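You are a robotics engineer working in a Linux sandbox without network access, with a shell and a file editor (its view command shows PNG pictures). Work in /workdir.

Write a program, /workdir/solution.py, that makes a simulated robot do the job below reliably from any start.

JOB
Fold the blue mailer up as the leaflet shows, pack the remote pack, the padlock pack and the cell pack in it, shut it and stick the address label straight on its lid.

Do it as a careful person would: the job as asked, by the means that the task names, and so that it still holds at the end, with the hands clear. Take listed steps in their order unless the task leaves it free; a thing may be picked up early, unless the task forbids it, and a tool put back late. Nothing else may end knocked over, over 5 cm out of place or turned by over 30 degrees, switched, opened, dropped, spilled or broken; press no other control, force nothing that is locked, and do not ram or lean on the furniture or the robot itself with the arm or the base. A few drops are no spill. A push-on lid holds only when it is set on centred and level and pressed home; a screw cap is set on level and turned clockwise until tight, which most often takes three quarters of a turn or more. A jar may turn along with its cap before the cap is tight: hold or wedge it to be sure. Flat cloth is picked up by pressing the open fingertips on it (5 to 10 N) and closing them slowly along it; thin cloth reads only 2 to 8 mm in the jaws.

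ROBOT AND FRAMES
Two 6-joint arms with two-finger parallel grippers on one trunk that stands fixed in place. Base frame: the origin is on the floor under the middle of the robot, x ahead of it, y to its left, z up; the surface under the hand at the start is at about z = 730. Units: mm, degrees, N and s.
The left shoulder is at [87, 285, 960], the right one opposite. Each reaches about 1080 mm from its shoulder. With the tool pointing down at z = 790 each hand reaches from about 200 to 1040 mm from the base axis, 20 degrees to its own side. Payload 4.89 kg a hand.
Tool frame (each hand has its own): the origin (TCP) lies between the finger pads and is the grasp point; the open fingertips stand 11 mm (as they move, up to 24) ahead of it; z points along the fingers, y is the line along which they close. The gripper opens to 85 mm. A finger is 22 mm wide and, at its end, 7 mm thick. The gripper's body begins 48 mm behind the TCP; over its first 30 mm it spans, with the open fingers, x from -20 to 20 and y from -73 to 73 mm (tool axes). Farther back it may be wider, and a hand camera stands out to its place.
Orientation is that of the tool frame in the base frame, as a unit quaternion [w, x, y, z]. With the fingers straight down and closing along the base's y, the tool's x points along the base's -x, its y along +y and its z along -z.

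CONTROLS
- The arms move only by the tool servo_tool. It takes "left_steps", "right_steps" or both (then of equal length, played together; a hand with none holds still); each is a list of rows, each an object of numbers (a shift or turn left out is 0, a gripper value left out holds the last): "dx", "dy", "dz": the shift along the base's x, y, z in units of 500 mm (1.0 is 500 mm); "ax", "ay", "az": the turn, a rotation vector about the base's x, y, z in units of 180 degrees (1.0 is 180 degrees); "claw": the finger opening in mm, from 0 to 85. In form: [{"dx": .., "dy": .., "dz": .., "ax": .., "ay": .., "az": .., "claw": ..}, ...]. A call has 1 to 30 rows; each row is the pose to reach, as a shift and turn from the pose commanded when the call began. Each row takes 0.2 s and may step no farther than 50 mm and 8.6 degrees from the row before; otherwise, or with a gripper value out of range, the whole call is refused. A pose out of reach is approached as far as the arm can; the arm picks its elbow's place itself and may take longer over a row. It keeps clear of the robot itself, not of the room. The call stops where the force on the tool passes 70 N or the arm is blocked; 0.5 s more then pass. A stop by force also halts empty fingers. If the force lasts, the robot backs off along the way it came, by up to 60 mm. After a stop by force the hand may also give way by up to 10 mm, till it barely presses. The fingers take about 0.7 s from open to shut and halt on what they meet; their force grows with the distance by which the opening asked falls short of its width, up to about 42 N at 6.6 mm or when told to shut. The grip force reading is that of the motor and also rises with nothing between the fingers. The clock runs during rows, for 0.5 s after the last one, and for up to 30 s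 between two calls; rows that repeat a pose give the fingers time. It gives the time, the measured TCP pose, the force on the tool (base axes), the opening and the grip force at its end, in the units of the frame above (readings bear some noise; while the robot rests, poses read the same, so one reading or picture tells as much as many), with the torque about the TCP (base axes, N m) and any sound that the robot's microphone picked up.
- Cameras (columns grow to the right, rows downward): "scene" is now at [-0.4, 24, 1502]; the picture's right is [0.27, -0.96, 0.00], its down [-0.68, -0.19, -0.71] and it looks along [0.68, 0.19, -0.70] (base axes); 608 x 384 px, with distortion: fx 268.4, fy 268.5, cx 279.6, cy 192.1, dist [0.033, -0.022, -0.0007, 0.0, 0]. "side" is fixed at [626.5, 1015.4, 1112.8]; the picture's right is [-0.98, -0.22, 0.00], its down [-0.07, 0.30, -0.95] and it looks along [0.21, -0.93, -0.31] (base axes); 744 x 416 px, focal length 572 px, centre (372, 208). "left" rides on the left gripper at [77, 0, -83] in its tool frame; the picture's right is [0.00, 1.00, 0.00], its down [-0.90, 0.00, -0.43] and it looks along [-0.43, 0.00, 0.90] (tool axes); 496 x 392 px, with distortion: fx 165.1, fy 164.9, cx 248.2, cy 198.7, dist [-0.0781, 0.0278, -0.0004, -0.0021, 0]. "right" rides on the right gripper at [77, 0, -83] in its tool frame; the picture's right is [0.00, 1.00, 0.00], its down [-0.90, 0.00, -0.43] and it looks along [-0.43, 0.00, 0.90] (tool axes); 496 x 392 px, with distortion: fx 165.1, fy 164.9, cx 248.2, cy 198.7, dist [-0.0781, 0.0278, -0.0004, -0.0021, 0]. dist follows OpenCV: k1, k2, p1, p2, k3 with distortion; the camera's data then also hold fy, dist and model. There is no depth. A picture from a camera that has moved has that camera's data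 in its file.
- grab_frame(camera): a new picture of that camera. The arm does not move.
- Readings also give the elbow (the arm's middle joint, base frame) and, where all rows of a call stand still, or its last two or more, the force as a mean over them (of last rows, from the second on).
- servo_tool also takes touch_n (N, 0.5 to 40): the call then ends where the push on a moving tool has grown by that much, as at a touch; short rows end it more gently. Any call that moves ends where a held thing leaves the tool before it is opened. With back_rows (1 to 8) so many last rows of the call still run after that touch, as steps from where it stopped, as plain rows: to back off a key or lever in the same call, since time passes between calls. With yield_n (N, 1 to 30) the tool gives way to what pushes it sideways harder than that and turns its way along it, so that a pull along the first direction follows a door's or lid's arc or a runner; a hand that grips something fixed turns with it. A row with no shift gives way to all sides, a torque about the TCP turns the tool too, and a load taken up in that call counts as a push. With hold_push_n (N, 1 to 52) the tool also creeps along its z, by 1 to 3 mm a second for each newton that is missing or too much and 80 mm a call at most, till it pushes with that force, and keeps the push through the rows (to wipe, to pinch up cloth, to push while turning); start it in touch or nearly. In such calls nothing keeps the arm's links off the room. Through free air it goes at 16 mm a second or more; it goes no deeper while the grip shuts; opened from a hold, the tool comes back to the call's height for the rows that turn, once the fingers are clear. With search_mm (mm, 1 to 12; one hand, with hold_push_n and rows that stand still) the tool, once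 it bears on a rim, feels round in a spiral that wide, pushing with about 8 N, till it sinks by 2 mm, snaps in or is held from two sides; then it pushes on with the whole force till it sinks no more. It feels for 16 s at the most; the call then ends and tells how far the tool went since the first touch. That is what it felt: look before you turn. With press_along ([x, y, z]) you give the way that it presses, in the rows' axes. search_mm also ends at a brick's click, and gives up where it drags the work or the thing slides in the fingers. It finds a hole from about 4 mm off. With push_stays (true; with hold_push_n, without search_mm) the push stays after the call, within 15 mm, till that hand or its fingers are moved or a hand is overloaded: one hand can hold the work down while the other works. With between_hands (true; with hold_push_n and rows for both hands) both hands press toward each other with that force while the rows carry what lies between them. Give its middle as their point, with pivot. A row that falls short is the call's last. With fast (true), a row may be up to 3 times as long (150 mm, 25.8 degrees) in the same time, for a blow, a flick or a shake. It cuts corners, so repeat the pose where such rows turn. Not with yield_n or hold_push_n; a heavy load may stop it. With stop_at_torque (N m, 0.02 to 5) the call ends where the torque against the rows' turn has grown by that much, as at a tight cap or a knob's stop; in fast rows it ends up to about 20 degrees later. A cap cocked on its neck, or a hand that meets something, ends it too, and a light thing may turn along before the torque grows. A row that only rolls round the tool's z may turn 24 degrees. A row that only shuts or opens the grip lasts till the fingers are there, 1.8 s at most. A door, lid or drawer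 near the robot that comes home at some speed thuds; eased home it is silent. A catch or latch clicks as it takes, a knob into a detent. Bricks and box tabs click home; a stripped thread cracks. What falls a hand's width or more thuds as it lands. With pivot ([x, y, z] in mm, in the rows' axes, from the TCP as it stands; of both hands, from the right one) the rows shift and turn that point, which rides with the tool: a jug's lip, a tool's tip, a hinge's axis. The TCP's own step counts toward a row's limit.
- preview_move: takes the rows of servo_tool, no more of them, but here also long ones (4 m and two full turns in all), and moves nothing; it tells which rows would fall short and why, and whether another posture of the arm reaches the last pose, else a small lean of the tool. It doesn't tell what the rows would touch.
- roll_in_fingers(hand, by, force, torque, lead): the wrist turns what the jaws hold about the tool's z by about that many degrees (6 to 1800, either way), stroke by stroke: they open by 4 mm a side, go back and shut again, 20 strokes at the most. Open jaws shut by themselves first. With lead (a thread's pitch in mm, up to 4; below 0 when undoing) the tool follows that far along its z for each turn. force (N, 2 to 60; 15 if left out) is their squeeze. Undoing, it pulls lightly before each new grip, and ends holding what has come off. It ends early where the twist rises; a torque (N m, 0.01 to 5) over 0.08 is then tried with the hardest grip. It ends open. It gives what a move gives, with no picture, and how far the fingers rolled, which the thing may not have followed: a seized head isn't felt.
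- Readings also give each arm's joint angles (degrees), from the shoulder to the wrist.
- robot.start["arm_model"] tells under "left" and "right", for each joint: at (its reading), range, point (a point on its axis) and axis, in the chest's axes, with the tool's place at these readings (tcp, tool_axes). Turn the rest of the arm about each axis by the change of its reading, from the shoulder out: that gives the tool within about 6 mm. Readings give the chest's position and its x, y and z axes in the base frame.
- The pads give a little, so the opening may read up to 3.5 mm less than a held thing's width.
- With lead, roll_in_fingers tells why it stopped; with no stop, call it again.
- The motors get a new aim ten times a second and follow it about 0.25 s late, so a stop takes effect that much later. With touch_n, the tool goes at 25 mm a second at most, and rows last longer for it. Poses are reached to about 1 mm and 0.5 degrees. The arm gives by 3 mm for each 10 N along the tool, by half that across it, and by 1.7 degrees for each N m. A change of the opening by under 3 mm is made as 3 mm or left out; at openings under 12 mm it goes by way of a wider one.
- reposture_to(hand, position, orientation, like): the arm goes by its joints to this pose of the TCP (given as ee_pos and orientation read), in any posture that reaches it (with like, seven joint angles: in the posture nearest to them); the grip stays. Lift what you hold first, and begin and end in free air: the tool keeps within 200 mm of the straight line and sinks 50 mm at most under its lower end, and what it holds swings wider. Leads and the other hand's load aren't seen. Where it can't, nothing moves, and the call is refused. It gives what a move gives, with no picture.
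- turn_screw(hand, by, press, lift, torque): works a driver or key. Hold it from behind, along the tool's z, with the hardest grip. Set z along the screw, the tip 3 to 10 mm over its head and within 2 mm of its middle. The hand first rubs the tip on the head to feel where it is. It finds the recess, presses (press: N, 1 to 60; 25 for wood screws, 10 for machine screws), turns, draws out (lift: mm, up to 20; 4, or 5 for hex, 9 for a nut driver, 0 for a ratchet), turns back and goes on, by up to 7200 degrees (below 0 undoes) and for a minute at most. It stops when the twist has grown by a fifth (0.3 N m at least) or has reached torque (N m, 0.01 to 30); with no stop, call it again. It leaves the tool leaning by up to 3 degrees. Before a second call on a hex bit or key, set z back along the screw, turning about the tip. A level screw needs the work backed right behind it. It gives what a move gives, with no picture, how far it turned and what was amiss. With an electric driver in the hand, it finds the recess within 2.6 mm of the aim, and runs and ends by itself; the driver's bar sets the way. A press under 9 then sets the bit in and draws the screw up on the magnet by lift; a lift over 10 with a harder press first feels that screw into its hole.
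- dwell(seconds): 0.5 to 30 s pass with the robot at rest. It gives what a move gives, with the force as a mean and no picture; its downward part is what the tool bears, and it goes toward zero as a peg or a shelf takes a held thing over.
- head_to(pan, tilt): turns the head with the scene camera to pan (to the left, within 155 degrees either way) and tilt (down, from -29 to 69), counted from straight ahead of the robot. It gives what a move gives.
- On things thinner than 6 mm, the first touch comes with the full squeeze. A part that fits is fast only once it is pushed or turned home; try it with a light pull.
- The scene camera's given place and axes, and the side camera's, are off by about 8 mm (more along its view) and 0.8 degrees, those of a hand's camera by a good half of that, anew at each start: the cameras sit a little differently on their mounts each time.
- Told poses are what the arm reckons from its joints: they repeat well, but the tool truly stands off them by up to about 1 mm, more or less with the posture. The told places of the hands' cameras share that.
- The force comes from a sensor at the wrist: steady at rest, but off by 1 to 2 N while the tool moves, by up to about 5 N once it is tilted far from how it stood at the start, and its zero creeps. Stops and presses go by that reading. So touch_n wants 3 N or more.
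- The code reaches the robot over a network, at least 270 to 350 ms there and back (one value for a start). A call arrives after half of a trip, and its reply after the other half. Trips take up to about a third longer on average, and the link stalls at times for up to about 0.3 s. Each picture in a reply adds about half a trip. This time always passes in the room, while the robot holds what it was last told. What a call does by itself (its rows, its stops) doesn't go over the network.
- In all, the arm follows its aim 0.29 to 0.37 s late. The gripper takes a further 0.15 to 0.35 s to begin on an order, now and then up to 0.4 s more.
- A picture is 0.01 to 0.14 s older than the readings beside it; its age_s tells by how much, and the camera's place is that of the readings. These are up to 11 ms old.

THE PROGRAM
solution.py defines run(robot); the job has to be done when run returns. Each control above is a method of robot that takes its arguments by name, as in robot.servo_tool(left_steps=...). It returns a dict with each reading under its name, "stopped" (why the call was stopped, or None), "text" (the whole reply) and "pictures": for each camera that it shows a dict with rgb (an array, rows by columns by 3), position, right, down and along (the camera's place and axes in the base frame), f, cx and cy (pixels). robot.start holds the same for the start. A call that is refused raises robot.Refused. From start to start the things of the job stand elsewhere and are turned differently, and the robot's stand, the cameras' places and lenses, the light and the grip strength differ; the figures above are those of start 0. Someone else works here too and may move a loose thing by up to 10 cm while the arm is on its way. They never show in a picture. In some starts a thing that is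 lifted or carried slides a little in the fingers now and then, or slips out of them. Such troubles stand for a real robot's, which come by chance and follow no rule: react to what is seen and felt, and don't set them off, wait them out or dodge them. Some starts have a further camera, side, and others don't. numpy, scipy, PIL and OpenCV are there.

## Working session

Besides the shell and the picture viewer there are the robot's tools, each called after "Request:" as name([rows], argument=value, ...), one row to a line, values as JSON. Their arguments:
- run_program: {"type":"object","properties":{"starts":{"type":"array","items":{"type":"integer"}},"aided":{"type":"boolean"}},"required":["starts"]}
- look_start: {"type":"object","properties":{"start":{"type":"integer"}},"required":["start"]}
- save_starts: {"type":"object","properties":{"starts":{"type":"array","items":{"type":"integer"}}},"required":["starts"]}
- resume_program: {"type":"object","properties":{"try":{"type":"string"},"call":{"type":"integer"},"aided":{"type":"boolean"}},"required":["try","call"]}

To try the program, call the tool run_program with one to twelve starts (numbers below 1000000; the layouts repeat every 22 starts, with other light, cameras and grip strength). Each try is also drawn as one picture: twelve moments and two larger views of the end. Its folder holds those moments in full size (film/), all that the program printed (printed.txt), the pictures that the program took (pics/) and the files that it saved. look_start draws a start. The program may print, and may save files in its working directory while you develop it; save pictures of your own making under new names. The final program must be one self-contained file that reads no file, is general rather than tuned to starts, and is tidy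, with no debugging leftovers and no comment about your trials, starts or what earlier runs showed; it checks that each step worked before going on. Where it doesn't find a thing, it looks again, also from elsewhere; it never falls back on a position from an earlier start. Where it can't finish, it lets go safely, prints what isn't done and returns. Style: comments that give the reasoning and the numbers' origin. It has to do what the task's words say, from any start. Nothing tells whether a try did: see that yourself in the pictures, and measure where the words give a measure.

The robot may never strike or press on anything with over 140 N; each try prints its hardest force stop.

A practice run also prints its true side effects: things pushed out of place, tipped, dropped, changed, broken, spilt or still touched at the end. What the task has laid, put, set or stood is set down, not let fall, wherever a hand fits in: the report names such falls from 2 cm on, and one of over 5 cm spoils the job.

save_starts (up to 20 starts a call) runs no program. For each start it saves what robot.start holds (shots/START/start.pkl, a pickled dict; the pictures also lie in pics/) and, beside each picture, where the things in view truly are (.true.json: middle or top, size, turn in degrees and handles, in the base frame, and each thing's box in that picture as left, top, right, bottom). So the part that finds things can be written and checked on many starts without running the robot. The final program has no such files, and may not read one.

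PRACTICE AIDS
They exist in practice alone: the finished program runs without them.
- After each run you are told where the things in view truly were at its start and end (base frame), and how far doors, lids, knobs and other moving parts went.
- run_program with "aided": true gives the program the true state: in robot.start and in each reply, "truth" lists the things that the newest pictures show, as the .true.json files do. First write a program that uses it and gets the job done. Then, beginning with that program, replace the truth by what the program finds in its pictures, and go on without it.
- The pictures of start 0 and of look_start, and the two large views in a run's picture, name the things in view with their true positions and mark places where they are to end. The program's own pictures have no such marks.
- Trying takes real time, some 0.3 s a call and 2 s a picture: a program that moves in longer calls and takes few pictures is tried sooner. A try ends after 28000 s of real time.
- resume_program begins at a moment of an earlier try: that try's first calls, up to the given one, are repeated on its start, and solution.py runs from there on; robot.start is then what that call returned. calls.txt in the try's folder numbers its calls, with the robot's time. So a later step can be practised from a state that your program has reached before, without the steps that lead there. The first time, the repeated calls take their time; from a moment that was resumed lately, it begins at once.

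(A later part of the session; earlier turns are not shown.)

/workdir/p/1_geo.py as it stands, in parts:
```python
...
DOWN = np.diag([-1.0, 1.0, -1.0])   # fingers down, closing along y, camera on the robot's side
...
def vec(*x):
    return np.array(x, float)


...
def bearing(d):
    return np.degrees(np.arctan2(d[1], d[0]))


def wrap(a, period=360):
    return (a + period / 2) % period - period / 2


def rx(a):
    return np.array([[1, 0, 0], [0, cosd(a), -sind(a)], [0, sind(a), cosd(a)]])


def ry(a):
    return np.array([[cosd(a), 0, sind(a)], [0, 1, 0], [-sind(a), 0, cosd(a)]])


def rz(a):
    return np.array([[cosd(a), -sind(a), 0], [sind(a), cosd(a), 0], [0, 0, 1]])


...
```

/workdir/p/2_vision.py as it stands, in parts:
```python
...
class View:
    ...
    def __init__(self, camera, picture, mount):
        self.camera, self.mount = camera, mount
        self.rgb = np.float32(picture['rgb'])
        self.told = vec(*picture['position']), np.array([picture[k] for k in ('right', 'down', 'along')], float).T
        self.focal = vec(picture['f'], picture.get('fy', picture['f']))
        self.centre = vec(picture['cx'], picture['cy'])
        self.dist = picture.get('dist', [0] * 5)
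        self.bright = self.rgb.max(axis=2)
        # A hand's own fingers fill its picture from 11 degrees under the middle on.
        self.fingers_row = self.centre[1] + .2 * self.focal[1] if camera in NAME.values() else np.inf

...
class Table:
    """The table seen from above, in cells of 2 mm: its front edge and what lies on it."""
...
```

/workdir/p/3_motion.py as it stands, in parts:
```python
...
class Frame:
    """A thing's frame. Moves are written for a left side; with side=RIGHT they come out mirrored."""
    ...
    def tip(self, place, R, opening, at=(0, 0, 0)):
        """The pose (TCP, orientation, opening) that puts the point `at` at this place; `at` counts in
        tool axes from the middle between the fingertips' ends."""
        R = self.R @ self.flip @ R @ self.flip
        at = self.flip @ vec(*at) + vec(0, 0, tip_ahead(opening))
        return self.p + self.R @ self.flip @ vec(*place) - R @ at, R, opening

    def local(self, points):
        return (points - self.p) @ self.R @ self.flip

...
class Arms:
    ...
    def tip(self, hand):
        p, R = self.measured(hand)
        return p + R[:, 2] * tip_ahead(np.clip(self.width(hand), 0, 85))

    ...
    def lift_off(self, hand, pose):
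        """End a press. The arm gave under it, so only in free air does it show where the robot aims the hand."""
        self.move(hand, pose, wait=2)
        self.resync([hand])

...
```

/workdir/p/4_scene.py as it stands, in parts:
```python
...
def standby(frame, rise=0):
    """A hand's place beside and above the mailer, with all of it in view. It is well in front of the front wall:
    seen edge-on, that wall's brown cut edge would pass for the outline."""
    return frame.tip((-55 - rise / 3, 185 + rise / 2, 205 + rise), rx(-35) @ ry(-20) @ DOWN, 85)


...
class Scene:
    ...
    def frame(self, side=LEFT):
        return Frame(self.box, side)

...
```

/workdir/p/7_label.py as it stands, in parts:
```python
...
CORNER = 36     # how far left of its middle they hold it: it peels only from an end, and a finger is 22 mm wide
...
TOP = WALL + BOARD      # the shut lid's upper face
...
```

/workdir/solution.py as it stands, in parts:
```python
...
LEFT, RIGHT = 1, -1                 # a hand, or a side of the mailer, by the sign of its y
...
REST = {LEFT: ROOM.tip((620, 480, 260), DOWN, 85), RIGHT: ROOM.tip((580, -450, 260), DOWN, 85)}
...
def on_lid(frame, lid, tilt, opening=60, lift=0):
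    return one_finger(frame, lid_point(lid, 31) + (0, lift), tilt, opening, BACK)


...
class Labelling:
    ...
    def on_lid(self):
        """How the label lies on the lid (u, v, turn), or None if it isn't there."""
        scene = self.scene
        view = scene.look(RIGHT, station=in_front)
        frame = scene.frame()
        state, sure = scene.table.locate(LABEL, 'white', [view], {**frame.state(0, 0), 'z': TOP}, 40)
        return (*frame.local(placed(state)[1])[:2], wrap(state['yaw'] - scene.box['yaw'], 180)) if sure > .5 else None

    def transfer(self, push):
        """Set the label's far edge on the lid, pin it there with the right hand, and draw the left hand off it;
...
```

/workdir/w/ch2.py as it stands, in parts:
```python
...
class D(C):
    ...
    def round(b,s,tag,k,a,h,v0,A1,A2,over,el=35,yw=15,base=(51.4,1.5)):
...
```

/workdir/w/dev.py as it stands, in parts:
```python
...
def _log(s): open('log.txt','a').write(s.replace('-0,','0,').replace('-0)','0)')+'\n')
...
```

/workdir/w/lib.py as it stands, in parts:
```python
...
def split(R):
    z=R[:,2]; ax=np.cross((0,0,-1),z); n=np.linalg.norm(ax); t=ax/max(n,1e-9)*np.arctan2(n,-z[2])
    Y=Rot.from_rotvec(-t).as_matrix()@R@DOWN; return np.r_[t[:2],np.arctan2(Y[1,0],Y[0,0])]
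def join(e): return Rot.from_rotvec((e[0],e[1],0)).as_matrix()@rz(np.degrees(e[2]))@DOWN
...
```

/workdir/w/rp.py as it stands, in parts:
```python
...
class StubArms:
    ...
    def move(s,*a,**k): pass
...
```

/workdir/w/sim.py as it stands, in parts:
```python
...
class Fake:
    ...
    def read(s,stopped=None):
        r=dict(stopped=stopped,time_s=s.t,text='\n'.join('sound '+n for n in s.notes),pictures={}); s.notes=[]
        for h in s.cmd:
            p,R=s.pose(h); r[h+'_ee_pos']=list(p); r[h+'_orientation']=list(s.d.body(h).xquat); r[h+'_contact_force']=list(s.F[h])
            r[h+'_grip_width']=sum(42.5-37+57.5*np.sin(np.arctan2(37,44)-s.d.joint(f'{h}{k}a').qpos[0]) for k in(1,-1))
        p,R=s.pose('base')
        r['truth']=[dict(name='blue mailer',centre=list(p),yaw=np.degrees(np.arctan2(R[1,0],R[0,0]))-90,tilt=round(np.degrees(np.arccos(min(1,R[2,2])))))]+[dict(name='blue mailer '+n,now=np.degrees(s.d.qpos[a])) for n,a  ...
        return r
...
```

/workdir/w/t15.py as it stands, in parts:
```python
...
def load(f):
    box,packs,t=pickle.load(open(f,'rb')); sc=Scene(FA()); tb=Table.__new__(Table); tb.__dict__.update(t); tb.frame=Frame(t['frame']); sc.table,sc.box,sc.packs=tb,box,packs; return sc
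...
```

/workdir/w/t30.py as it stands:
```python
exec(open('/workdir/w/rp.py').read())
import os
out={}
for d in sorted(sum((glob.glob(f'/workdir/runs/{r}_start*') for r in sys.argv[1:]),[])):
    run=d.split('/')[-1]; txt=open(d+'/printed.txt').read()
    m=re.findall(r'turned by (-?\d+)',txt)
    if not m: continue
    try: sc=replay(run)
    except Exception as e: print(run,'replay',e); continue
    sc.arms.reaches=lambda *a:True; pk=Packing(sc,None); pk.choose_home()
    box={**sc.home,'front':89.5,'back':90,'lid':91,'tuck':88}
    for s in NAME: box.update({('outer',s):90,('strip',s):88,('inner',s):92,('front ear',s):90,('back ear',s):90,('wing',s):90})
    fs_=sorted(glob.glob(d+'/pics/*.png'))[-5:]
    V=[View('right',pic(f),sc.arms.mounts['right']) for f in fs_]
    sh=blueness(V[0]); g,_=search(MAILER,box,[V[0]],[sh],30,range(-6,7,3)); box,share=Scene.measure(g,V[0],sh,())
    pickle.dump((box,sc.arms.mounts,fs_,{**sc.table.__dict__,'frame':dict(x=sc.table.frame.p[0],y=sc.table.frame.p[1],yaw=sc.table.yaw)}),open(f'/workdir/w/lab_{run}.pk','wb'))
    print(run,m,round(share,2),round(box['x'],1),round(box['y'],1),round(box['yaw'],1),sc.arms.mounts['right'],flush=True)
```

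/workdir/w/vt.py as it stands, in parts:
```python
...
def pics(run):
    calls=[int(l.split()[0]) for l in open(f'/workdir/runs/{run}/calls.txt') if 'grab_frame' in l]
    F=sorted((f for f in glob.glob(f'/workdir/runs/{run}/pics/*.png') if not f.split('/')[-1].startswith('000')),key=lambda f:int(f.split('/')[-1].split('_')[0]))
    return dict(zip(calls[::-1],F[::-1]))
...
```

View /workdir/w/m.jpg

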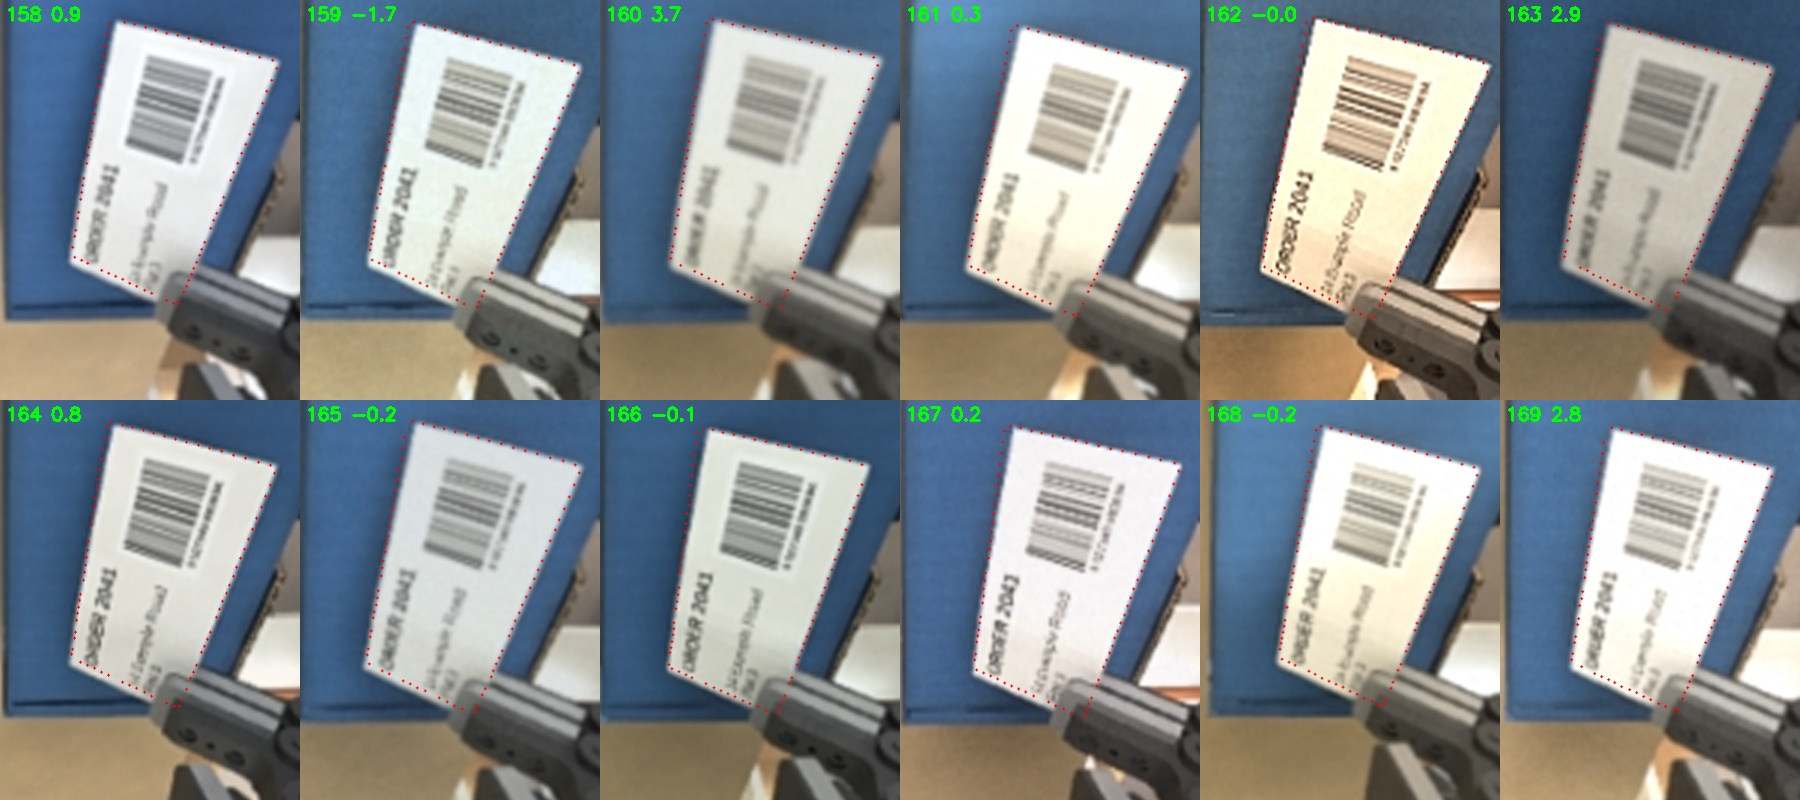

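```bash
cd /workdir
cat > w/t32.py <<'E'
exec(open('/workdir/w/vt.py').read())
for run in sys.argv[1:]:
    box,M,fs_,t=pickle.load(open(f'/workdir/w/lab_{run}.pk','rb'))
    call={v:k for k,v in pics(run).items()}[fs_[0]]
    aim={LEFT:(*REST[LEFT][:2],0),RIGHT:REST[RIGHT]}
    pickle.dump(([dict(table=t,box=box,home=box,packs={}),{},{},{'begun':True},aim,M],call,{},{}),open(f'/workdir/w/l{run[-3:]}.pk','wb'))
    print(run,call)
E
python3 w/t32.py 075_start160 075_start163 075_start169 075_start159 070_start154
cat > w/x.py <<'E'
FINE=('lab',)
def _V(v): return '('+','.join(f'{x:.1f}' for x in v)+')'
def CUSTOM(scene,folding,packing,labelling):
    labelling.transfer(8); _log(str(labelling.on_lid()))
E
w/build dev "RESUME=('/workdir/w/l160.pk',9)
$(cat w/x.py)"; sed -n '/^class Arms/,/^def standby/p' solution.py
```

```text
075_start160 405
075_start163 495
075_start169 429
075_start159 395
070_start154 409
class Arms:
    """The two hands, moved through absolute poses."""

    def __init__(self, robot):
        self.robot, self.reply, self.clicks = robot, robot.start, 0
        self.aim = {hand: (*self.measured(hand), float(np.clip(self.width(hand), 0, 85))) for hand in NAME}
        self.mounts = {'left': np.zeros(6), 'right': np.zeros(6), 'scene': np.zeros(6)}

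    def measured(self, hand):
        w, x, y, z = self.reply[NAME[hand] + '_orientation']
        return vec(*self.reply[NAME[hand] + '_ee_pos']), Rotation.from_quat([x, y, z, w]).as_matrix()

    def width(self, hand):
        return self.reply[NAME[hand] + '_grip_width']

    def force(self, hand):
        return vec(*self.reply[NAME[hand] + '_contact_force'])

    def tip(self, hand):
        p, R = self.measured(hand)
        return p + R[:, 2] * tip_ahead(np.clip(self.width(hand), 0, 85))

    def note(self, reply):
        self.reply = reply
        self.clicks += 'click' in reply['text']

    def resync(self, hands):
        for hand in hands:
            self.aim[hand] = (*self.measured(hand), self.aim[hand][2])

    def move(self, hand, way, other=None, step=45, turn=8, wait=0, loaded=False, **options):
        """Lead a hand through a pose or a list of poses, and the other hand with it if given. A row lasts
        0.2 s and goes at most `step` mm and `turn` degrees; the last pose is held for `wait` more rows.
        Returns whether an asked-for touch ended the move."""
        ways = {h: [w] if isinstance(w, tuple) else list(w) for h, w in ((hand, way), (-hand, other)) if w}
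        rows = {h: [self.aim[h]] for h in ways}
        for k in range(max(map(len, ways.values()))):
            goal = {h: w[min(k, len(w) - 1)] for h, w in ways.items()}
            n = max(rows_needed(rows[h][-1], goal[h], step, turn) for h in ways)
            for h in ways:
                rows[h] += between(rows[h][-1], goal[h], n)
        rows = {h: r[1:] + r[-1:] * wait for h, r in rows.items()}
        while rows[hand]:
            steps = {NAME[h] + '_steps': [as_row(pose, self.aim[h]) for pose in r[:30]] for h, r in rows.items()}
            self.note(self.robot.servo_tool(**steps, **options))
            done, stopped = len(rows[hand][:30]), self.reply['stopped']
            if stopped:
                done = min(done, int((re.findall(r'row (\d+)', stopped) or [done])[0]))
            for h in rows:
                self.aim[h] = rows[h][done - 1]
            if 'out of reach' in self.reply['text']:
                self.resync(NAME if stopped else rows)
                raise Trouble('a pose was out of reach')
            if 'hold_push_n' in options:
                self.resync(rows)
            if not stopped:
                rows = {h: r[done:] for h, r in rows.items()}
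                continue
            self.resync(NAME)       # a stop puts both hands' aims where they stand
            if 'left the tool' not in stopped:
                if 'touch_n' in options:
                    return True
                raise Trouble(stopped)
            if loaded:
                raise Trouble(f'something slipped out of the {NAME[hand]} hand')
            # Board that bends away between the jaws also counts as having left them; the steps judge that
            # by the opening and by eye. So go on, from where the hands are.
            rows = {h: between(self.aim[h], r[done - 1], 2) + r[done:] for h, r in rows.items()}
        return False

    def reaches(self, hand, poses):
        """Whether the hand could go through these poses, turning to the first the way that `move` would."""
        rows = [as_row(pose, self.aim[hand]) for pose in between(self.aim[hand], poses[0], 3) + poses[1:]]
        return 'fall short' not in self.robot.preview_move(**{NAME[hand] + '_steps': rows})['text']

    def lift_off(self, hand, pose):
        """End a press. The arm gave under it, so only in free air does it show where the robot aims the hand."""
        self.move(hand, pose, wait=2)
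        self.resync([hand])

    def grip(self, hand, opening, wait=2):
        """Change only the opening."""
        self.move(hand, (*self.aim[hand][:2], opening), wait=wait)

    def dwell(self, seconds):
        self.note(self.robot.dwell(seconds=seconds))

    def view(self, hand):
        camera = NAME.get(hand, 'scene')
        return View(camera, self.robot.grab_frame(camera=camera)['pictures'][camera], self.mounts[camera])


# ---------------------------------------------------------------- the scene

REST = {LEFT: ROOM.tip((620, 480, 260), DOWN, 85), RIGHT: ROOM.tip((580, -450, 260), DOWN, 85)}


def standby(frame, rise=0):
```

Request:
resume_program(try="075_start160", call=405, aided=true)

```text
start 160: the program ran to its end; ended at 846 s after 17 calls; force stops 0; side effects: none; picture: runs/076_start160/film.png
truly, at the start (base frame, mm): blue mailer middle [719.0, 258.0, 731.0], turned -72.0 degrees; remote pack middle [674.0, -10.0, 739.0], turned 82.0 degrees; blue mailer inside top [722.0, 259.0, 733.0], turned -72.0 degrees; padlock pack middle [832.0, -5.0, 738.0], turned 17.0 degrees; cell pack middle [907.0, 72.0, 738.0], turned -165.0 degrees; address label middle [929.0, 530.0, 806.0], turned -122.0 degrees; blue mailer left inner wall middle [659.0, 443.0, 731.0], turned to -0.0 degrees (shut 90.0, open 0.0); blue mailer left wall top middle [670.0, 410.0, 731.0], turned to -0.0 degrees (shut 90.0, open 0.0); blue mailer left front ear middle [606.0, 340.0, 731.0], turned to -0.0 degrees (shut 90.0, open 0.0); blue mailer left outer wall middle [680.0, 377.0, 731.0], turned to -0.0 degrees (shut 90.0, open 0.0); blue mailer left back ear middle [762.0, 390.0, 731.0], turned to 0.0 degrees (shut 90.0, open 0.0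); green lead middle [727.0, -120.0, 734.0]; black lead middle [727.0, -225.0, 734.0]; blue mailer front wall middle [640.0, 233.0, 731.0], turned to 0.0 degrees (shut 90.0, open 0.0); blue mailer left lid wing middle [843.0, 408.0, 731.0], turned to 0.0 degrees (shut 90.0, open 0.0); green plug middle [828.0, -94.0, 737.0], turned -90.0 degrees
truly, at the end (base frame, mm): blue mailer middle [684.0, 217.0, 731.0], turned -89.0 degrees; remote pack middle [690.0, 263.0, 742.0], turned 91.0 degrees; blue mailer inside top [688.0, 217.0, 733.0], turned -89.0 degrees; padlock pack middle [692.0, 167.0, 741.0], turned 91.0 degrees; cell pack middle [690.0, 212.0, 741.0], turned 91.0 degrees; address label middle [686.0, 219.0, 796.0], turned -88.0 degrees; blue mailer lid middle [684.0, 217.0, 792.0], turned to 91.5 degrees (shut 90.0, open 0.0); blue mailer right wall top middle [685.0, 127.0, 795.0], turned to 88.3 degrees (shut 90.0, open 0.0); blue mailer tuck flap middle [635.0, 216.0, 762.0], turned to 88.1 degrees (shut 90.0, open 0.0); blue mailer front wall middle [632.0, 216.0, 763.0], turned to 89.3 degrees (shut 90.0, open 0.0); blue mailer right lid wing middle [686.0, 136.0, 769.0], turned to 92.2 degrees (shut 90.0, open 0.0); blue mailer left wall top middle [683.0, 307.0, 794.0], turned to 94.6 degrees (shut 90.0, open 0.0); blue mailer back wall middle [735.0, 217.0, 763.0], turned to 91.1 degrees (shut 90.0, open 0.0); blue mailer right inner wall middle [685.0, 130.0, 764.0], turned to 91.0 degrees (shut 90.0, open 0.0); blue mailer right outer wall middle [685.0, 123.0, 763.0], turned to 89.6 degrees (shut 90.0, open 0.0); blue mailer right front ear middle [656.0, 126.0, 762.0], turned to 89.4 degrees (shut 90.0, open 0.0)
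truly, parts that move: blue mailer left inner wall turns from 90 (shut) to 0 (open) degrees: -0 at the start, -0 to 108.8 on the way, 84.7 at the end; blue mailer left wall top turns from 90 (shut) to 0 (open) degrees: -0 at the start, -0 to 99.3 on the way, 94.6 at the end; blue mailer left front ear turns from 90 (shut) to 0 (open) degrees: -0 at the start, -0 to 171.6 on the way, 89.4 at the end; blue mailer left outer wall turns from 90 (shut) to 0 (open) degrees: -0 at the start, -0 to 90.4 on the way, 89.6 at the end; blue mailer left back ear turns from 90 (shut) to 0 (open) degrees: 0 at the start, -12 to 172 on the way, 89.5 at the end; blue mailer front wall turns from 90 (shut) to 0 (open) degrees: 0 at the start, 0 to 95.9 on the way, 89.3 at the end; blue mailer left lid wing turns from 90 (shut) to 0 (open) degrees: 0 at the start, -1.4 to 161.2 on the way, 92.4 at the end; blue mailer back wall turns from 90 (shut) to 0 (open) degrees: -0 at the start, -0 to 148.4 on the way, 91.1 at the end
The mailer is folded, packed, shut and labelled.
```

```bash
cd /workdir && d=$(ls -d runs/* | tail -1); echo $d; cat $d/log.txt | cut -c1-220; cp w/final_v6.py w/keep.py
```

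```text
runs/076_start160
#406 transfer4 R(-54.5,-185.2,205.3)w85 lid=92 Rs=88 tuck=88 front=89 Rw=92 Ls=95 back=91 Ri=91 Ro=90 Rfe=89 Rbe=90 M(-2.0,2.1,1.0,-0.0,0.0) rem(5.8,48.0,12.0,-0.0,0.0) pad(5.1,-48.0,11.0,-0.0,0.0) cell(3.9,-4.0,11.0,-0.
#407 hold_over7 L(-3.6,35.6,100.4)w0 Lw=92 Li=85 Lfe=89 Lo=90 Lbe=90 lab(3.9,-1.0,90.0,-4.0,35.0)
#408 view_from1 R(55.3,10.0,155.3)w85 lab(3.9,0.0,90.0,-4.0,36.0)
#410 transfer11 R(18.3,-64.1,130.6)w0 lab(3.9,-1.0,90.0,-4.0,36.0)
#411 transfer12 L(-4.8,40.3,101.1)w0 lab(3.0,4.0,90.0,-4.0,36.0)
#412 transfer13 L(-4.9,40.3,86.0)w0 lab(5.0,4.0,78.0,-0.0,35.0)
#413 transfer16 L(-7.4,40.4,81.4)w1 FL(2.0,1.2,7.3) lab(4.0,4.0,76.0,1.0,29.0)
#414 transfer17 FL(1.9,1.8,5.6) R(18.9,15.8,72.4)w0 FR(1.3,-0.9,10.0) lab(4.0,4.0,76.0,1.0,28.0)
#415 transfer18 FL(2.0,1.4,5.8) R(19.5,15.9,72.1)w0 FR(2.6,1.7,7.0) lab(4.0,4.0,76.0,1.0,29.0)
#416 transfer19 L(-7.9,40.1,78.2)w13 FR(1.6,-0.5,7.5) lab(2.0,3.1,76.0,-1.0,11.0)
#417 transfer20 L(-48.0,40.1,78.4)w13 FR(-1.2,-1.8,7.8) lab(0.0,4.1,68.0,1.0,3.0)
#418 transfer21 L(-48.3,39.9,78.7)w0 FR(-1.1,-1.6,7.8)
#419 transfer22 L(-50.2,177.5,195.8)w0 FR(-1.3,-2.1,7.7) lab(0.0,4.1,67.0,1.0,3.0)
#420 transfer23 R(16.4,16.8,93.8)w0 lab(0.0,4.1,66.0,1.0,1.0)
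#421 view_from1 R(-9.8,-10.2,145.3)w85
  look#422 0.83 err(1.6,-1.7,0.0)
  see#422 add 0.85 err(0.1,-0.4,0.2)
(np.float64(0.5006854339980212), np.float64(3.257366822221495), np.float64(1.1628249947265346))
== end call 422 t=846
```

```bash
cd /workdir; cp w/final_v6.py solution.py; cmp solution.py runs/075_start160/solution.py && echo "solution.py = the program of run 075"; cat p/[0-9]*.py | cmp - w/final_v6.py && echo "sources match"; ls -d runs/* | tail -3; cat w/x.py; ls w/l1*.pk
```

```text
solution.py = the program of run 075
sources match
runs/075_start168
runs/075_start169
runs/076_start160
FINE=('lab',)
def _V(v): return '('+','.join(f'{x:.1f}' for x in v)+')'
def CUSTOM(scene,folding,packing,labelling):
    labelling.transfer(8); _log(str(labelling.on_lid()))
w/l154.pk
w/l159.pk
w/l160.pk
w/l163.pk
w/l169.pk
```

```bash
cd /workdir && cat > w/t33.py <<'E'
# the box pose that the try itself used, from where it put the camera over the held label
exec(open('/workdir/w/vt.py').read())
def cam(f):
    c=json.load(open(f.replace('.png','.json'))); return vec(*c['position']),bearing(vec(*c['right']))
ref=pickle.load(open('/workdir/w/lab_075_start160.pk','rb'))[0]
p0,a0=cam(sorted(glob.glob('/workdir/runs/076_start160/pics/*right.png'))[-2]); rel=Frame(ref).local(p0)
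for run in sys.argv[1:]:
    box,M,fs_,t=pickle.load(open(f'/workdir/w/lab_{run}.pk','rb')); p,a=cam(fs_[1]); yaw=ref['yaw']+wrap(a-a0); q=p-rz(yaw)@rel
    print(run,np.round([box['x'],box['y'],box['yaw']],1),'->',np.round([q[0],q[1],yaw],1))
    f=f'/workdir/w/l{run[-3:]}.pk'; D=pickle.load(open(f,'rb')); D[0][0]['box'].update(x=q[0],y=q[1],yaw=yaw); pickle.dump(D,open(f,'wb'))
E
ls runs/076_start160/pics/*.png; python3 w/t33.py 075_start160 075_start163 075_start169 075_start159 070_start154
cat >> w/x.py <<'E'
E
w/build dev "RESUME=('/workdir/w/l160.pk',9)
$(cat w/x.py)"
```

```text
runs/076_start160/pics/458_right.png
runs/076_start160/pics/462_right.png
runs/076_start160/pics/476_right.png
075_start160 [686.1 214.9   1. ] -> [685.9 215.    1.5]
075_start163 [718.1 214.7   1.4] -> [716.5 214.6   1.6]
075_start169 [717.8 215.8   1.4] -> [716.9 216.1   1.8]
075_start159 [681.6 214.1   0.2] -> [681.1 214.4   0.4]
070_start154 [688.1 216.8   1.4] -> [688.5 216.5   2. ]
```

Request:
resume_program(try="075_start160", call=405, aided=true)

```text
start 160: the program ran to its end; ended at 846 s after 17 calls; force stops 0; side effects: none; picture: runs/077_start160/film.png
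truly, at the start (base frame, mm): blue mailer middle [719.0, 258.0, 731.0], turned -72.0 degrees; remote pack middle [674.0, -10.0, 739.0], turned 82.0 degrees; blue mailer inside top [722.0, 259.0, 733.0], turned -72.0 degrees; padlock pack middle [832.0, -5.0, 738.0], turned 17.0 degrees; cell pack middle [907.0, 72.0, 738.0], turned -165.0 degrees; address label middle [929.0, 530.0, 806.0], turned -122.0 degrees; blue mailer left inner wall middle [659.0, 443.0, 731.0], turned to -0.0 degrees (shut 90.0, open 0.0); blue mailer left wall top middle [670.0, 410.0, 731.0], turned to -0.0 degrees (shut 90.0, open 0.0); blue mailer left front ear middle [606.0, 340.0, 731.0], turned to -0.0 degrees (shut 90.0, open 0.0); blue mailer left outer wall middle [680.0, 377.0, 731.0], turned to -0.0 degrees (shut 90.0, open 0.0); blue mailer left back ear middle [762.0, 390.0, 731.0], turned to 0.0 degrees (shut 90.0, open 0.0); green lead middle [727.0, -120.0, 734.0]; black lead middle [727.0, -225.0, 734.0]; blue mailer front wall middle [640.0, 233.0, 731.0], turned to 0.0 degrees (shut 90.0, open 0.0); blue mailer left lid wing middle [843.0, 408.0, 731.0], turned to 0.0 degrees (shut 90.0, open 0.0); green plug middle [828.0, -94.0, 737.0], turned -90.0 degrees
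truly, at the end (base frame, mm): address label middle [685.0, 219.0, 795.0], turned -88.0 degrees; blue mailer lid middle [684.0, 217.0, 792.0], turned to 91.5 degrees (shut 90.0, open 0.0); blue mailer right wall top middle [685.0, 126.0, 795.0], turned to 88.3 degrees (shut 90.0, open 0.0); blue mailer tuck flap middle [635.0, 216.0, 762.0], turned to 88.1 degrees (shut 90.0, open 0.0); blue mailer front wall middle [632.0, 216.0, 763.0], turned to 89.3 degrees (shut 90.0, open 0.0); blue mailer left wall top middle [683.0, 307.0, 794.0], turned to 94.6 degrees (shut 90.0, open 0.0); blue mailer back wall middle [735.0, 217.0, 763.0], turned to 91.1 degrees (shut 90.0, open 0.0); blue mailer right inner wall middle [685.0, 130.0, 764.0], turned to 91.0 degrees (shut 90.0, open 0.0); blue mailer right outer wall middle [685.0, 123.0, 763.0], turned to 89.6 degrees (shut 90.0, open 0.0); blue mailer left inner wall middle [683.0, 303.0, 763.0], turned to 84.7 degrees (shut 90.0, open 0.0); blue mailer left outer wall middle [683.0, 310.0, 763.0], turned to 89.6 degrees (shut 90.0, open 0.0); green lead middle [727.0, -120.0, 734.0]; green plug middle [828.0, -94.0, 737.0], turned -90.0 degrees; green plug middle [828.0, -146.0, 737.0], turned -90.0 degrees; label feeder middle [981.0, 498.0, 767.0], turned -122.0 degrees
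truly, parts that move: blue mailer left inner wall turns from 90 (shut) to 0 (open) degrees: -0 at the start, -0 to 84.7 on the way, 84.7 at the end; blue mailer left wall top turns from 90 (shut) to 0 (open) degrees: -0 at the start, -0 to 94.6 on the way, 94.6 at the end; blue mailer left front ear turns from 90 (shut) to 0 (open) degrees: -0 at the start, -0 to -0 on the way, -0 at the end; blue mailer left outer wall turns from 90 (shut) to 0 (open) degrees: -0 at the start, -0 to 89.6 on the way, 89.6 at the end; blue mailer left back ear turns from 90 (shut) to 0 (open) degrees: 0 at the start, 0 to 0 on the way, 0 at the end; blue mailer front wall turns from 90 (shut) to 0 (open) degrees: 0 at the start, 0 to 89.3 on the way, 89.3 at the end; blue mailer left lid wing turns from 90 (shut) to 0 (open) degrees: 0 at the start, 0 to 0 on the way, 0 at the end; blue mailer lid turns from 90 (shut) to 0 (open) degrees: 91.5 at the start, 91.4 to 91.5 on the way, 91.5 at the end
The mailer is folded, packed, shut and labelled.
```

```bash
cd /workdir; d=$(ls -d runs/* | tail -1); echo $d; tail -n +2 $d/log.txt | cut -c1-170; cp w/final_v6.py solution.py
```

```text
runs/077_start160
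#407 hold_over7 L(-4.0,35.3,100.5)w0
#408 view_from1 R(55.3,9.7,155.0)w85
#410 transfer11 R(18.8,-64.4,131.2)w0 Rw=92 M(-1.8,2.0,1.0,-0.5,0.0) lab(3.1,-1.1,90.0,-4.5,36.0)
#411 transfer12 L(-4.4,40.8,101.0)w0 lab(4.2,4.9,90.0,-3.5,36.0)
#412 transfer13 L(-4.3,40.6,85.8)w0 lab(5.2,4.8,78.0,-0.5,35.0)
#413 transfer16 L(-7.2,40.3,81.6)w1 FL(1.4,1.7,8.2) lab(4.2,3.9,76.0,0.5,29.0)
#414 transfer17 FL(1.5,0.6,6.6) R(19.2,15.9,72.1)w0 FR(1.8,-1.2,9.6) lab(3.2,3.9,75.0,0.5,28.0)
#415 transfer18 FL(1.1,1.1,6.6) R(19.3,16.0,72.2)w0 FR(2.3,-0.4,8.7) lab(3.2,3.9,76.0,0.5,28.0)
#416 transfer19 L(-7.7,40.4,78.4)w13 FR(2.3,-0.7,7.1) lab(1.2,2.9,76.0,-0.5,11.0)
#417 transfer20 L(-47.6,40.4,78.0)w13 FR(-0.2,-1.7,7.6) lab(0.2,4.0,68.0,0.5,2.0)
#418 transfer21 L(-47.9,40.3,78.2)w0 FR(-0.2,-1.6,7.3) lab(0.2,4.0,67.0,0.5,2.0)
#419 transfer22 L(-50.5,177.3,196.0)w0 FR(-0.5,-1.7,7.9) lab(0.2,4.0,66.0,0.5,2.0)
#420 transfer23 R(16.2,16.3,94.3)w0 lab(-0.8,4.0,65.0,0.5,1.0)
#421 view_from1 R(-10.0,-10.0,144.8)w85
  look#422 0.85 err(1.7,-2.0,-0.0)
  see#422 add 0.86 err(1.0,-2.0,0.2)
(np.float64(0.26604691069782205), np.float64(1.969761344506552), np.float64(1.2515623997563665))
== end call 422 t=846
```

```bash
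cd /workdir && paste <(sed -n '404,423p' runs/075_start160/calls.txt) <(tail -19 runs/077_start160/calls.txt) | cut -c1-120
cat > w/x.py <<'E'
FINE=('lab',)
CALL=416
def _V(v): return '('+','.join(f'{x:.1f}' for x in v)+')'
def CUSTOM(scene,folding,packing,labelling):
    arms=scene.arms; arms.aim[LEFT]=(*arms.aim[LEFT][:2],13); arms.aim[RIGHT]=(*arms.aim[RIGHT][:2],0)
    _log(str(SPY.T.get('address label')))
    p,R,o=arms.aim[LEFT]; x=scene.frame().R[:,0]
    for back in (0,4,8,12,16,24,40): arms.move(LEFT,(p-back*x,R,o),step=4)
E
w/build dev "RESUME=('/workdir/w/l160.pk',9)
$(cat w/x.py)"
```

```text
404 803.4 s servo_tool	404 803.4 s servo_tool
405 803.7 s grab_frame	405 803.7 s grab_frame
406 806.1 s servo_tool	406 806.0 s servo_tool
407 811.9 s servo_tool	407 811.7 s servo_tool
408 815.5 s servo_tool	408 815.4 s servo_tool
409 815.9 s grab_frame	409 815.8 s grab_frame
410 818.5 s servo_tool	410 818.3 s servo_tool
411 819.8 s servo_tool	411 819.6 s servo_tool
412 821.6 s servo_tool	412 821.4 s servo_tool
413 823.4 s servo_tool	413 823.2 s servo_tool
414 825.6 s servo_tool	414 825.4 s servo_tool
415 827.8 s servo_tool	415 827.5 s servo_tool
416 831.1 s servo_tool	416 830.7 s servo_tool
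417 834.2 s servo_tool	417 834.1 s servo_tool
418 836.4 s servo_tool	418 836.3 s servo_tool
419 841.0 s servo_tool	419 840.8 s servo_tool
420 842.5 s servo_tool	420 842.4 s servo_tool
421 845.9 s servo_tool	421 845.8 s servo_tool
422 846.2 s grab_frame	422 846.1 s grab_frame
423 847.8 s servo_tool	
```

Request:
resume_program(try="075_start160", call=416, aided=true)

```text
start 160: the program ran to its end; ended at 841 s after 7 calls; force stops 0; side effects: order label is still touched; order box lid is still touched; picture: runs/078_start160/film.png
truly, at the start (base frame, mm): blue mailer middle [719.0, 258.0, 731.0], turned -72.0 degrees; remote pack middle [674.0, -10.0, 739.0], turned 82.0 degrees; blue mailer inside top [722.0, 259.0, 733.0], turned -72.0 degrees; padlock pack middle [832.0, -5.0, 738.0], turned 17.0 degrees; cell pack middle [907.0, 72.0, 738.0], turned -165.0 degrees; address label middle [929.0, 530.0, 806.0], turned -122.0 degrees; blue mailer left inner wall middle [659.0, 443.0, 731.0], turned to -0.0 degrees (shut 90.0, open 0.0); blue mailer left wall top middle [670.0, 410.0, 731.0], turned to -0.0 degrees (shut 90.0, open 0.0); blue mailer left front ear middle [606.0, 340.0, 731.0], turned to -0.0 degrees (shut 90.0, open 0.0); blue mailer left outer wall middle [680.0, 377.0, 731.0], turned to -0.0 degrees (shut 90.0, open 0.0); blue mailer left back ear middle [762.0, 390.0, 731.0], turned to 0.0 degrees (shut 90.0, open 0.0); green lead middle [727.0, -120.0, 734.0]; black lead middle [727.0, -225.0, 734.0]; blue mailer front wall middle [640.0, 233.0, 731.0], turned to 0.0 degrees (shut 90.0, open 0.0); blue mailer left lid wing middle [843.0, 408.0, 731.0], turned to 0.0 degrees (shut 90.0, open 0.0); green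 plug middle [828.0, -94.0, 737.0], turned -90.0 degrees
truly, at the end (base frame, mm): address label middle [687.0, 219.0, 798.0], turned -87.0 degrees; blue mailer lid middle [685.0, 217.0, 792.0], turned to 91.5 degrees (shut 90.0, open 0.0); blue mailer back wall middle [735.0, 218.0, 763.0], turned to 91.1 degrees (shut 90.0, open 0.0); blue mailer front wall middle [632.0, 216.0, 763.0], turned to 89.3 degrees (shut 90.0, open 0.0); blue mailer tuck flap middle [635.0, 217.0, 762.0], turned to 88.1 degrees (shut 90.0, open 0.0); blue mailer left wall top middle [683.0, 307.0, 794.0], turned to 94.6 degrees (shut 90.0, open 0.0); blue mailer right wall top middle [685.0, 127.0, 795.0], turned to 88.3 degrees (shut 90.0, open 0.0); blue mailer left inner wall middle [683.0, 303.0, 763.0], turned to 84.7 degrees (shut 90.0, open 0.0); blue mailer right lid wing middle [687.0, 136.0, 769.0], turned to 92.2 degrees (shut 90.0, open 0.0); blue mailer right inner wall middle [685.0, 131.0, 764.0], turned to 91.0 degrees (shut 90.0, open 0.0); blue mailer right back ear middle [714.0, 127.0, 761.0], turned to 89.5 degrees (shut 90.0, open 0.0); blue mailer right outer wall middle [685.0, 123.0, 763.0], turned to 89.6 degrees (shut 90.0, open 0.0); green plug middle [828.0, -94.0, 737.0], turned -90.0 degrees; green lead middle [727.0, -120.0, 734.0]; label feeder middle [981.0, 498.0, 767.0], turned -122.0 degrees; green plug middle [828.0, -146.0, 737.0], turned -90.0 degrees
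truly, parts that move: blue mailer left inner wall turns from 90 (shut) to 0 (open) degrees: -0 at the start, -0 to 84.7 on the way, 84.7 at the end; blue mailer left wall top turns from 90 (shut) to 0 (open) degrees: -0 at the start, -0 to 94.6 on the way, 94.6 at the end; blue mailer left front ear turns from 90 (shut) to 0 (open) degrees: -0 at the start, -0 to -0 on the way, -0 at the end; blue mailer left outer wall turns from 90 (shut) to 0 (open) degrees: -0 at the start, -0 to 89.6 on the way, 89.6 at the end; blue mailer left back ear turns from 90 (shut) to 0 (open) degrees: 0 at the start, 0 to 0 on the way, 0 at the end; blue mailer front wall turns from 90 (shut) to 0 (open) degrees: 0 at the start, 0 to 89.3 on the way, 89.3 at the end; blue mailer left lid wing turns from 90 (shut) to 0 (open) degrees: 0 at the start, 0 to 0 on the way, 0 at the end; blue mailer lid turns from 90 (shut) to 0 (open) degrees: 91.5 at the start, 91.5 to 91.5 on the way, 91.5 at the end
The mailer is folded, packed, shut and labelled.
```

```bash
cd /workdir; d=$(ls -d runs/* | tail -1); echo $d; cat $d/log.txt | cut -c1-420; cp w/final_v6.py solution.py
```

```text
runs/078_start160
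{'name': 'address label', 'centre': [688.0, 218.0, 805.0], 'size': [89.0, 44.0, 0.0], 'yaw': -88.0, 'tilt': 8, 'foot_top_z': [795.0, 816.0]}
#417  L(-7.8,40.8,77.4)w13 FR(2.7,0.3,7.5) lid=92 back=91 Ls=95 tuck=88 front=89 Li=85 Lo=90 Rs=88 Ri=91 Ro=90
#418  L(-11.6,41.0,77.1)w13 FR(1.6,-1.9,7.6)
#419  L(-16.3,40.6,77.6)w13 FR(-0.6,-1.1,8.2)
#420  L(-19.7,40.4,77.6)w13 FR(-0.8,-1.2,8.0)
#421  L(-24.2,40.5,77.4)w13 FR(-0.9,-1.1,8.2)
#422  L(-32.0,40.5,77.6)w13 FR(-0.6,-1.1,7.7)
#423  L(-48.1,40.1,77.7)w13 FR(-0.6,-1.0,7.8)
== end call 423 t=841
```

```bash
cd /workdir && cat > w/x.py <<'E'
import glob as _g
FINE=('lab',)
PINV=-1
def _V(v): return '('+','.join(f'{x:.1f}' for x in v)+')'
_k=_os.getcwd()
def CUSTOM(scene,folding,packing,labelling):
    arms=scene.arms
    # pick the saved state whose box lies nearest to the true one, by the time of the resumed moment
    t=SPY.start['time_s']; name=min(TIMES,key=lambda n:abs(TIMES[n]-t)); D=_pk.load(open(f'/workdir/w/l{name}.pk','rb'))[0]
    scene.box=D[0]['box']; arms.mounts.update(D[-1]); tb=Table.__new__(Table); tb.__dict__.update(D[0]['table']); tb.frame=Frame(tb.frame); scene.table=tb
    frame=scene.frame(); arms.aim[LEFT]=(*arms.aim[LEFT][:2],0); arms.aim[RIGHT]=(*arms.aim[RIGHT][:2],0)
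    p,R,_=arms.aim[LEFT]; x=frame.R[:,0]
    def grip(back,up,o=0): return p-back*x+(0,0,up),R,o
    def pin(v, z): return frame.tip((18, CORNER + v, TOP + z), rx(25) @ ry(10) @ rz(90) @ DOWN, 0, (-11, 0, 0))
    arms.move(RIGHT, [pin(PINV, 25), pin(PINV, 6)], wait=2)
    arms.move(RIGHT, pin(PINV, 6), wait=5, hold_push_n=8, push_stays=True)
    arms.move(LEFT, grip(0,0,13), wait=4)
    arms.move(LEFT, [grip(back,0,13) for back in (8, 16, 40)], step=4)
    arms.move(LEFT, grip(40,0), wait=3)
    arms.move(LEFT, [grip(46,50), (*standby(frame)[:2], 0)])
    arms.lift_off(RIGHT, pin(PINV, 40))
    _log(name+' '+str(np.round(labelling.on_lid(),1)))
E
python3 - <<'E' >> /workdir/w/x.py
T={}
for run,c in (('075_start160',413),('075_start163',503),('075_start169',437),('075_start159',403)):
    T[run[-3:]]=next(float(l.split()[1]) for l in open(f'/workdir/runs/{run}/calls.txt') if l.split()[0]==str(c))
print('TIMES=',T)
E
tail -1 w/x.py; w/build dev "RESUME=('/workdir/w/l160.pk',9)
$(cat w/x.py)"
```

```text
TIMES= {'160': 823.4, '163': 911.9, '169': 825.6, '159': 857.1}
```

Request:
resume_program(try="075_start160", call=413, aided=true)

```text
start 160: the program ran to its end; ended at 847 s after 9 calls; force stops 0; side effects: none; picture: runs/079_start160/film.png
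truly, at the start (base frame, mm): blue mailer middle [719.0, 258.0, 731.0], turned -72.0 degrees; remote pack middle [674.0, -10.0, 739.0], turned 82.0 degrees; blue mailer inside top [722.0, 259.0, 733.0], turned -72.0 degrees; padlock pack middle [832.0, -5.0, 738.0], turned 17.0 degrees; cell pack middle [907.0, 72.0, 738.0], turned -165.0 degrees; address label middle [929.0, 530.0, 806.0], turned -122.0 degrees; blue mailer left inner wall middle [659.0, 443.0, 731.0], turned to -0.0 degrees (shut 90.0, open 0.0); blue mailer left wall top middle [670.0, 410.0, 731.0], turned to -0.0 degrees (shut 90.0, open 0.0); blue mailer left front ear middle [606.0, 340.0, 731.0], turned to -0.0 degrees (shut 90.0, open 0.0); blue mailer left outer wall middle [680.0, 377.0, 731.0], turned to -0.0 degrees (shut 90.0, open 0.0); blue mailer left back ear middle [762.0, 390.0, 731.0], turned to 0.0 degrees (shut 90.0, open 0.0); green lead middle [727.0, -120.0, 734.0]; black lead middle [727.0, -225.0, 734.0]; blue mailer front wall middle [640.0, 233.0, 731.0], turned to 0.0 degrees (shut 90.0, open 0.0); blue mailer left lid wing middle [843.0, 408.0, 731.0], turned to 0.0 degrees (shut 90.0, open 0.0); green plug middle [828.0, -94.0, 737.0], turned -90.0 degrees
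truly, at the end (base frame, mm): address label middle [684.0, 220.0, 795.0], turned -89.0 degrees; blue mailer lid middle [683.0, 217.0, 792.0], turned to 91.5 degrees (shut 90.0, open 0.0); blue mailer right wall top middle [684.0, 126.0, 795.0], turned to 88.3 degrees (shut 90.0, open 0.0); blue mailer tuck flap middle [634.0, 216.0, 762.0], turned to 88.1 degrees (shut 90.0, open 0.0); blue mailer front wall middle [631.0, 216.0, 763.0], turned to 89.2 degrees (shut 90.0, open 0.0); blue mailer back wall middle [734.0, 217.0, 763.0], turned to 91.2 degrees (shut 90.0, open 0.0); blue mailer left wall top middle [682.0, 307.0, 794.0], turned to 94.6 degrees (shut 90.0, open 0.0); blue mailer right inner wall middle [684.0, 130.0, 764.0], turned to 91.0 degrees (shut 90.0, open 0.0); blue mailer right outer wall middle [684.0, 123.0, 763.0], turned to 89.6 degrees (shut 90.0, open 0.0); blue mailer left inner wall middle [682.0, 303.0, 763.0], turned to 84.7 degrees (shut 90.0, open 0.0); blue mailer left outer wall middle [682.0, 310.0, 763.0], turned to 89.6 degrees (shut 90.0, open 0.0); green lead middle [727.0, -120.0, 734.0]; green plug middle [828.0, -94.0, 737.0], turned -90.0 degrees; green plug middle [828.0, -146.0, 737.0], turned -90.0 degrees; label feeder middle [981.0, 498.0, 767.0], turned -122.0 degrees
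truly, parts that move: blue mailer left inner wall turns from 90 (shut) to 0 (open) degrees: -0 at the start, -0 to 84.7 on the way, 84.7 at the end; blue mailer left wall top turns from 90 (shut) to 0 (open) degrees: -0 at the start, -0 to 94.6 on the way, 94.6 at the end; blue mailer left front ear turns from 90 (shut) to 0 (open) degrees: -0 at the start, -0 to -0 on the way, -0 at the end; blue mailer left outer wall turns from 90 (shut) to 0 (open) degrees: -0 at the start, -0 to 89.6 on the way, 89.6 at the end; blue mailer left back ear turns from 90 (shut) to 0 (open) degrees: 0 at the start, 0 to 0 on the way, 0 at the end; blue mailer front wall turns from 90 (shut) to 0 (open) degrees: 0 at the start, 0 to 89.2 on the way, 89.2 at the end; blue mailer left lid wing turns from 90 (shut) to 0 (open) degrees: 0 at the start, 0 to 0 on the way, 0 at the end; blue mailer lid turns from 90 (shut) to 0 (open) degrees: 91.5 at the start, 91.4 to 91.5 on the way, 91.5 at the end
The mailer is folded, packed, shut and labelled.
```

Request:
resume_program(try="075_start163", call=503, aided=true)

```text
start 163: the program ran to its end; ended at 934 s after 9 calls; force stops 0; side effects: none; picture: runs/080_start163/film.png
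truly, at the start (base frame, mm): blue mailer middle [778.0, 244.0, 731.0], turned -82.0 degrees; remote pack middle [716.0, -25.0, 739.0], turned 165.0 degrees; blue mailer inside top [782.0, 245.0, 733.0], turned -82.0 degrees; padlock pack middle [904.0, 3.0, 738.0], turned 1.0 degrees; cell pack middle [974.0, -17.0, 738.0], turned 75.0 degrees; address label middle [873.0, 482.0, 806.0], turned -89.0 degrees; blue mailer left front ear middle [682.0, 345.0, 731.0], turned to -0.0 degrees (shut 90.0, open 0.0); blue mailer left wall top middle [757.0, 403.0, 731.0], turned to -0.0 degrees (shut 90.0, open 0.0); blue mailer left inner wall middle [752.0, 436.0, 731.0], turned to -0.0 degrees (shut 90.0, open 0.0); blue mailer left outer wall middle [761.0, 368.0, 731.0], turned to -0.0 degrees (shut 90.0, open 0.0); blue mailer front wall middle [696.0, 233.0, 731.0], turned to 0.0 degrees (shut 90.0, open 0.0); blue mailer left back ear middle [844.0, 366.0, 731.0], turned to 0.0 degrees (shut 90.0, open 0.0); green lead middle [777.0, -120.0, 734.0]; black lead middle [777.0, -225.0, 734.0]; blue mailer back wall middle [860.0, 255.0, 731.0], turned to -0.0 degrees (shut 90.0, open 0.0); white lead middle [776.0, -330.0, 734.0]
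truly, at the end (base frame, mm): blue mailer middle [718.0, 215.0, 731.0], turned -89.0 degrees; remote pack middle [723.0, 263.0, 742.0], turned -89.0 degrees; blue mailer inside top [722.0, 215.0, 733.0], turned -89.0 degrees; padlock pack middle [726.0, 165.0, 741.0], turned -88.0 degrees; cell pack middle [722.0, 211.0, 741.0], turned 91.0 degrees; address label middle [720.0, 218.0, 795.0], turned -90.0 degrees; blue mailer lid middle [719.0, 215.0, 792.0], turned to 91.5 degrees (shut 90.0, open 0.0); blue mailer right wall top middle [721.0, 125.0, 795.0], turned to 89.7 degrees (shut 90.0, open 0.0); blue mailer front wall middle [666.0, 214.0, 763.0], turned to 89.3 degrees (shut 90.0, open 0.0); blue mailer tuck flap middle [669.0, 214.0, 762.0], turned to 88.1 degrees (shut 90.0, open 0.0); blue mailer left wall top middle [716.0, 305.0, 794.0], turned to 91.1 degrees (shut 90.0, open 0.0); blue mailer right lid wing middle [722.0, 134.0, 769.0], turned to 93.2 degrees (shut 90.0, open 0.0); blue mailer back wall middle [769.0, 216.0, 763.0], turned to 91.2 degrees (shut 90.0, open 0.0); blue mailer right inner wall middle [721.0, 129.0, 764.0], turned to 89.6 degrees (shut 90.0, open 0.0); blue mailer right front ear middle [691.0, 124.0, 762.0], turned to 89.4 degrees (shut 90.0, open 0.0); blue mailer right outer wall middle [721.0, 121.0, 763.0], turned to 89.6 degrees (shut 90.0, open 0.0)
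truly, parts that move: blue mailer left front ear turns from 90 (shut) to 0 (open) degrees: -0 at the start, -0 to 172 on the way, 89.4 at the end; blue mailer left wall top turns from 90 (shut) to 0 (open) degrees: -0 at the start, -0 to 99.4 on the way, 91.1 at the end; blue mailer left inner wall turns from 90 (shut) to 0 (open) degrees: -0 at the start, -0 to 109.3 on the way, 88.3 at the end; blue mailer left outer wall turns from 90 (shut) to 0 (open) degrees: -0 at the start, -0 to 90.4 on the way, 89.6 at the end; blue mailer front wall turns from 90 (shut) to 0 (open) degrees: 0 at the start, 0 to 94.3 on the way, 89.3 at the end; blue mailer left back ear turns from 90 (shut) to 0 (open) degrees: 0 at the start, -13.5 to 172 on the way, 89.5 at the end; blue mailer back wall turns from 90 (shut) to 0 (open) degrees: -0 at the start, -0 to 149.2 on the way, 91.2 at the end; blue mailer left lid wing turns from 90 (shut) to 0 (open) degrees: 0 at the start, -1.1 to 160.2 on the way, 91.7 at the end
The mailer is folded, packed, shut and labelled.
```

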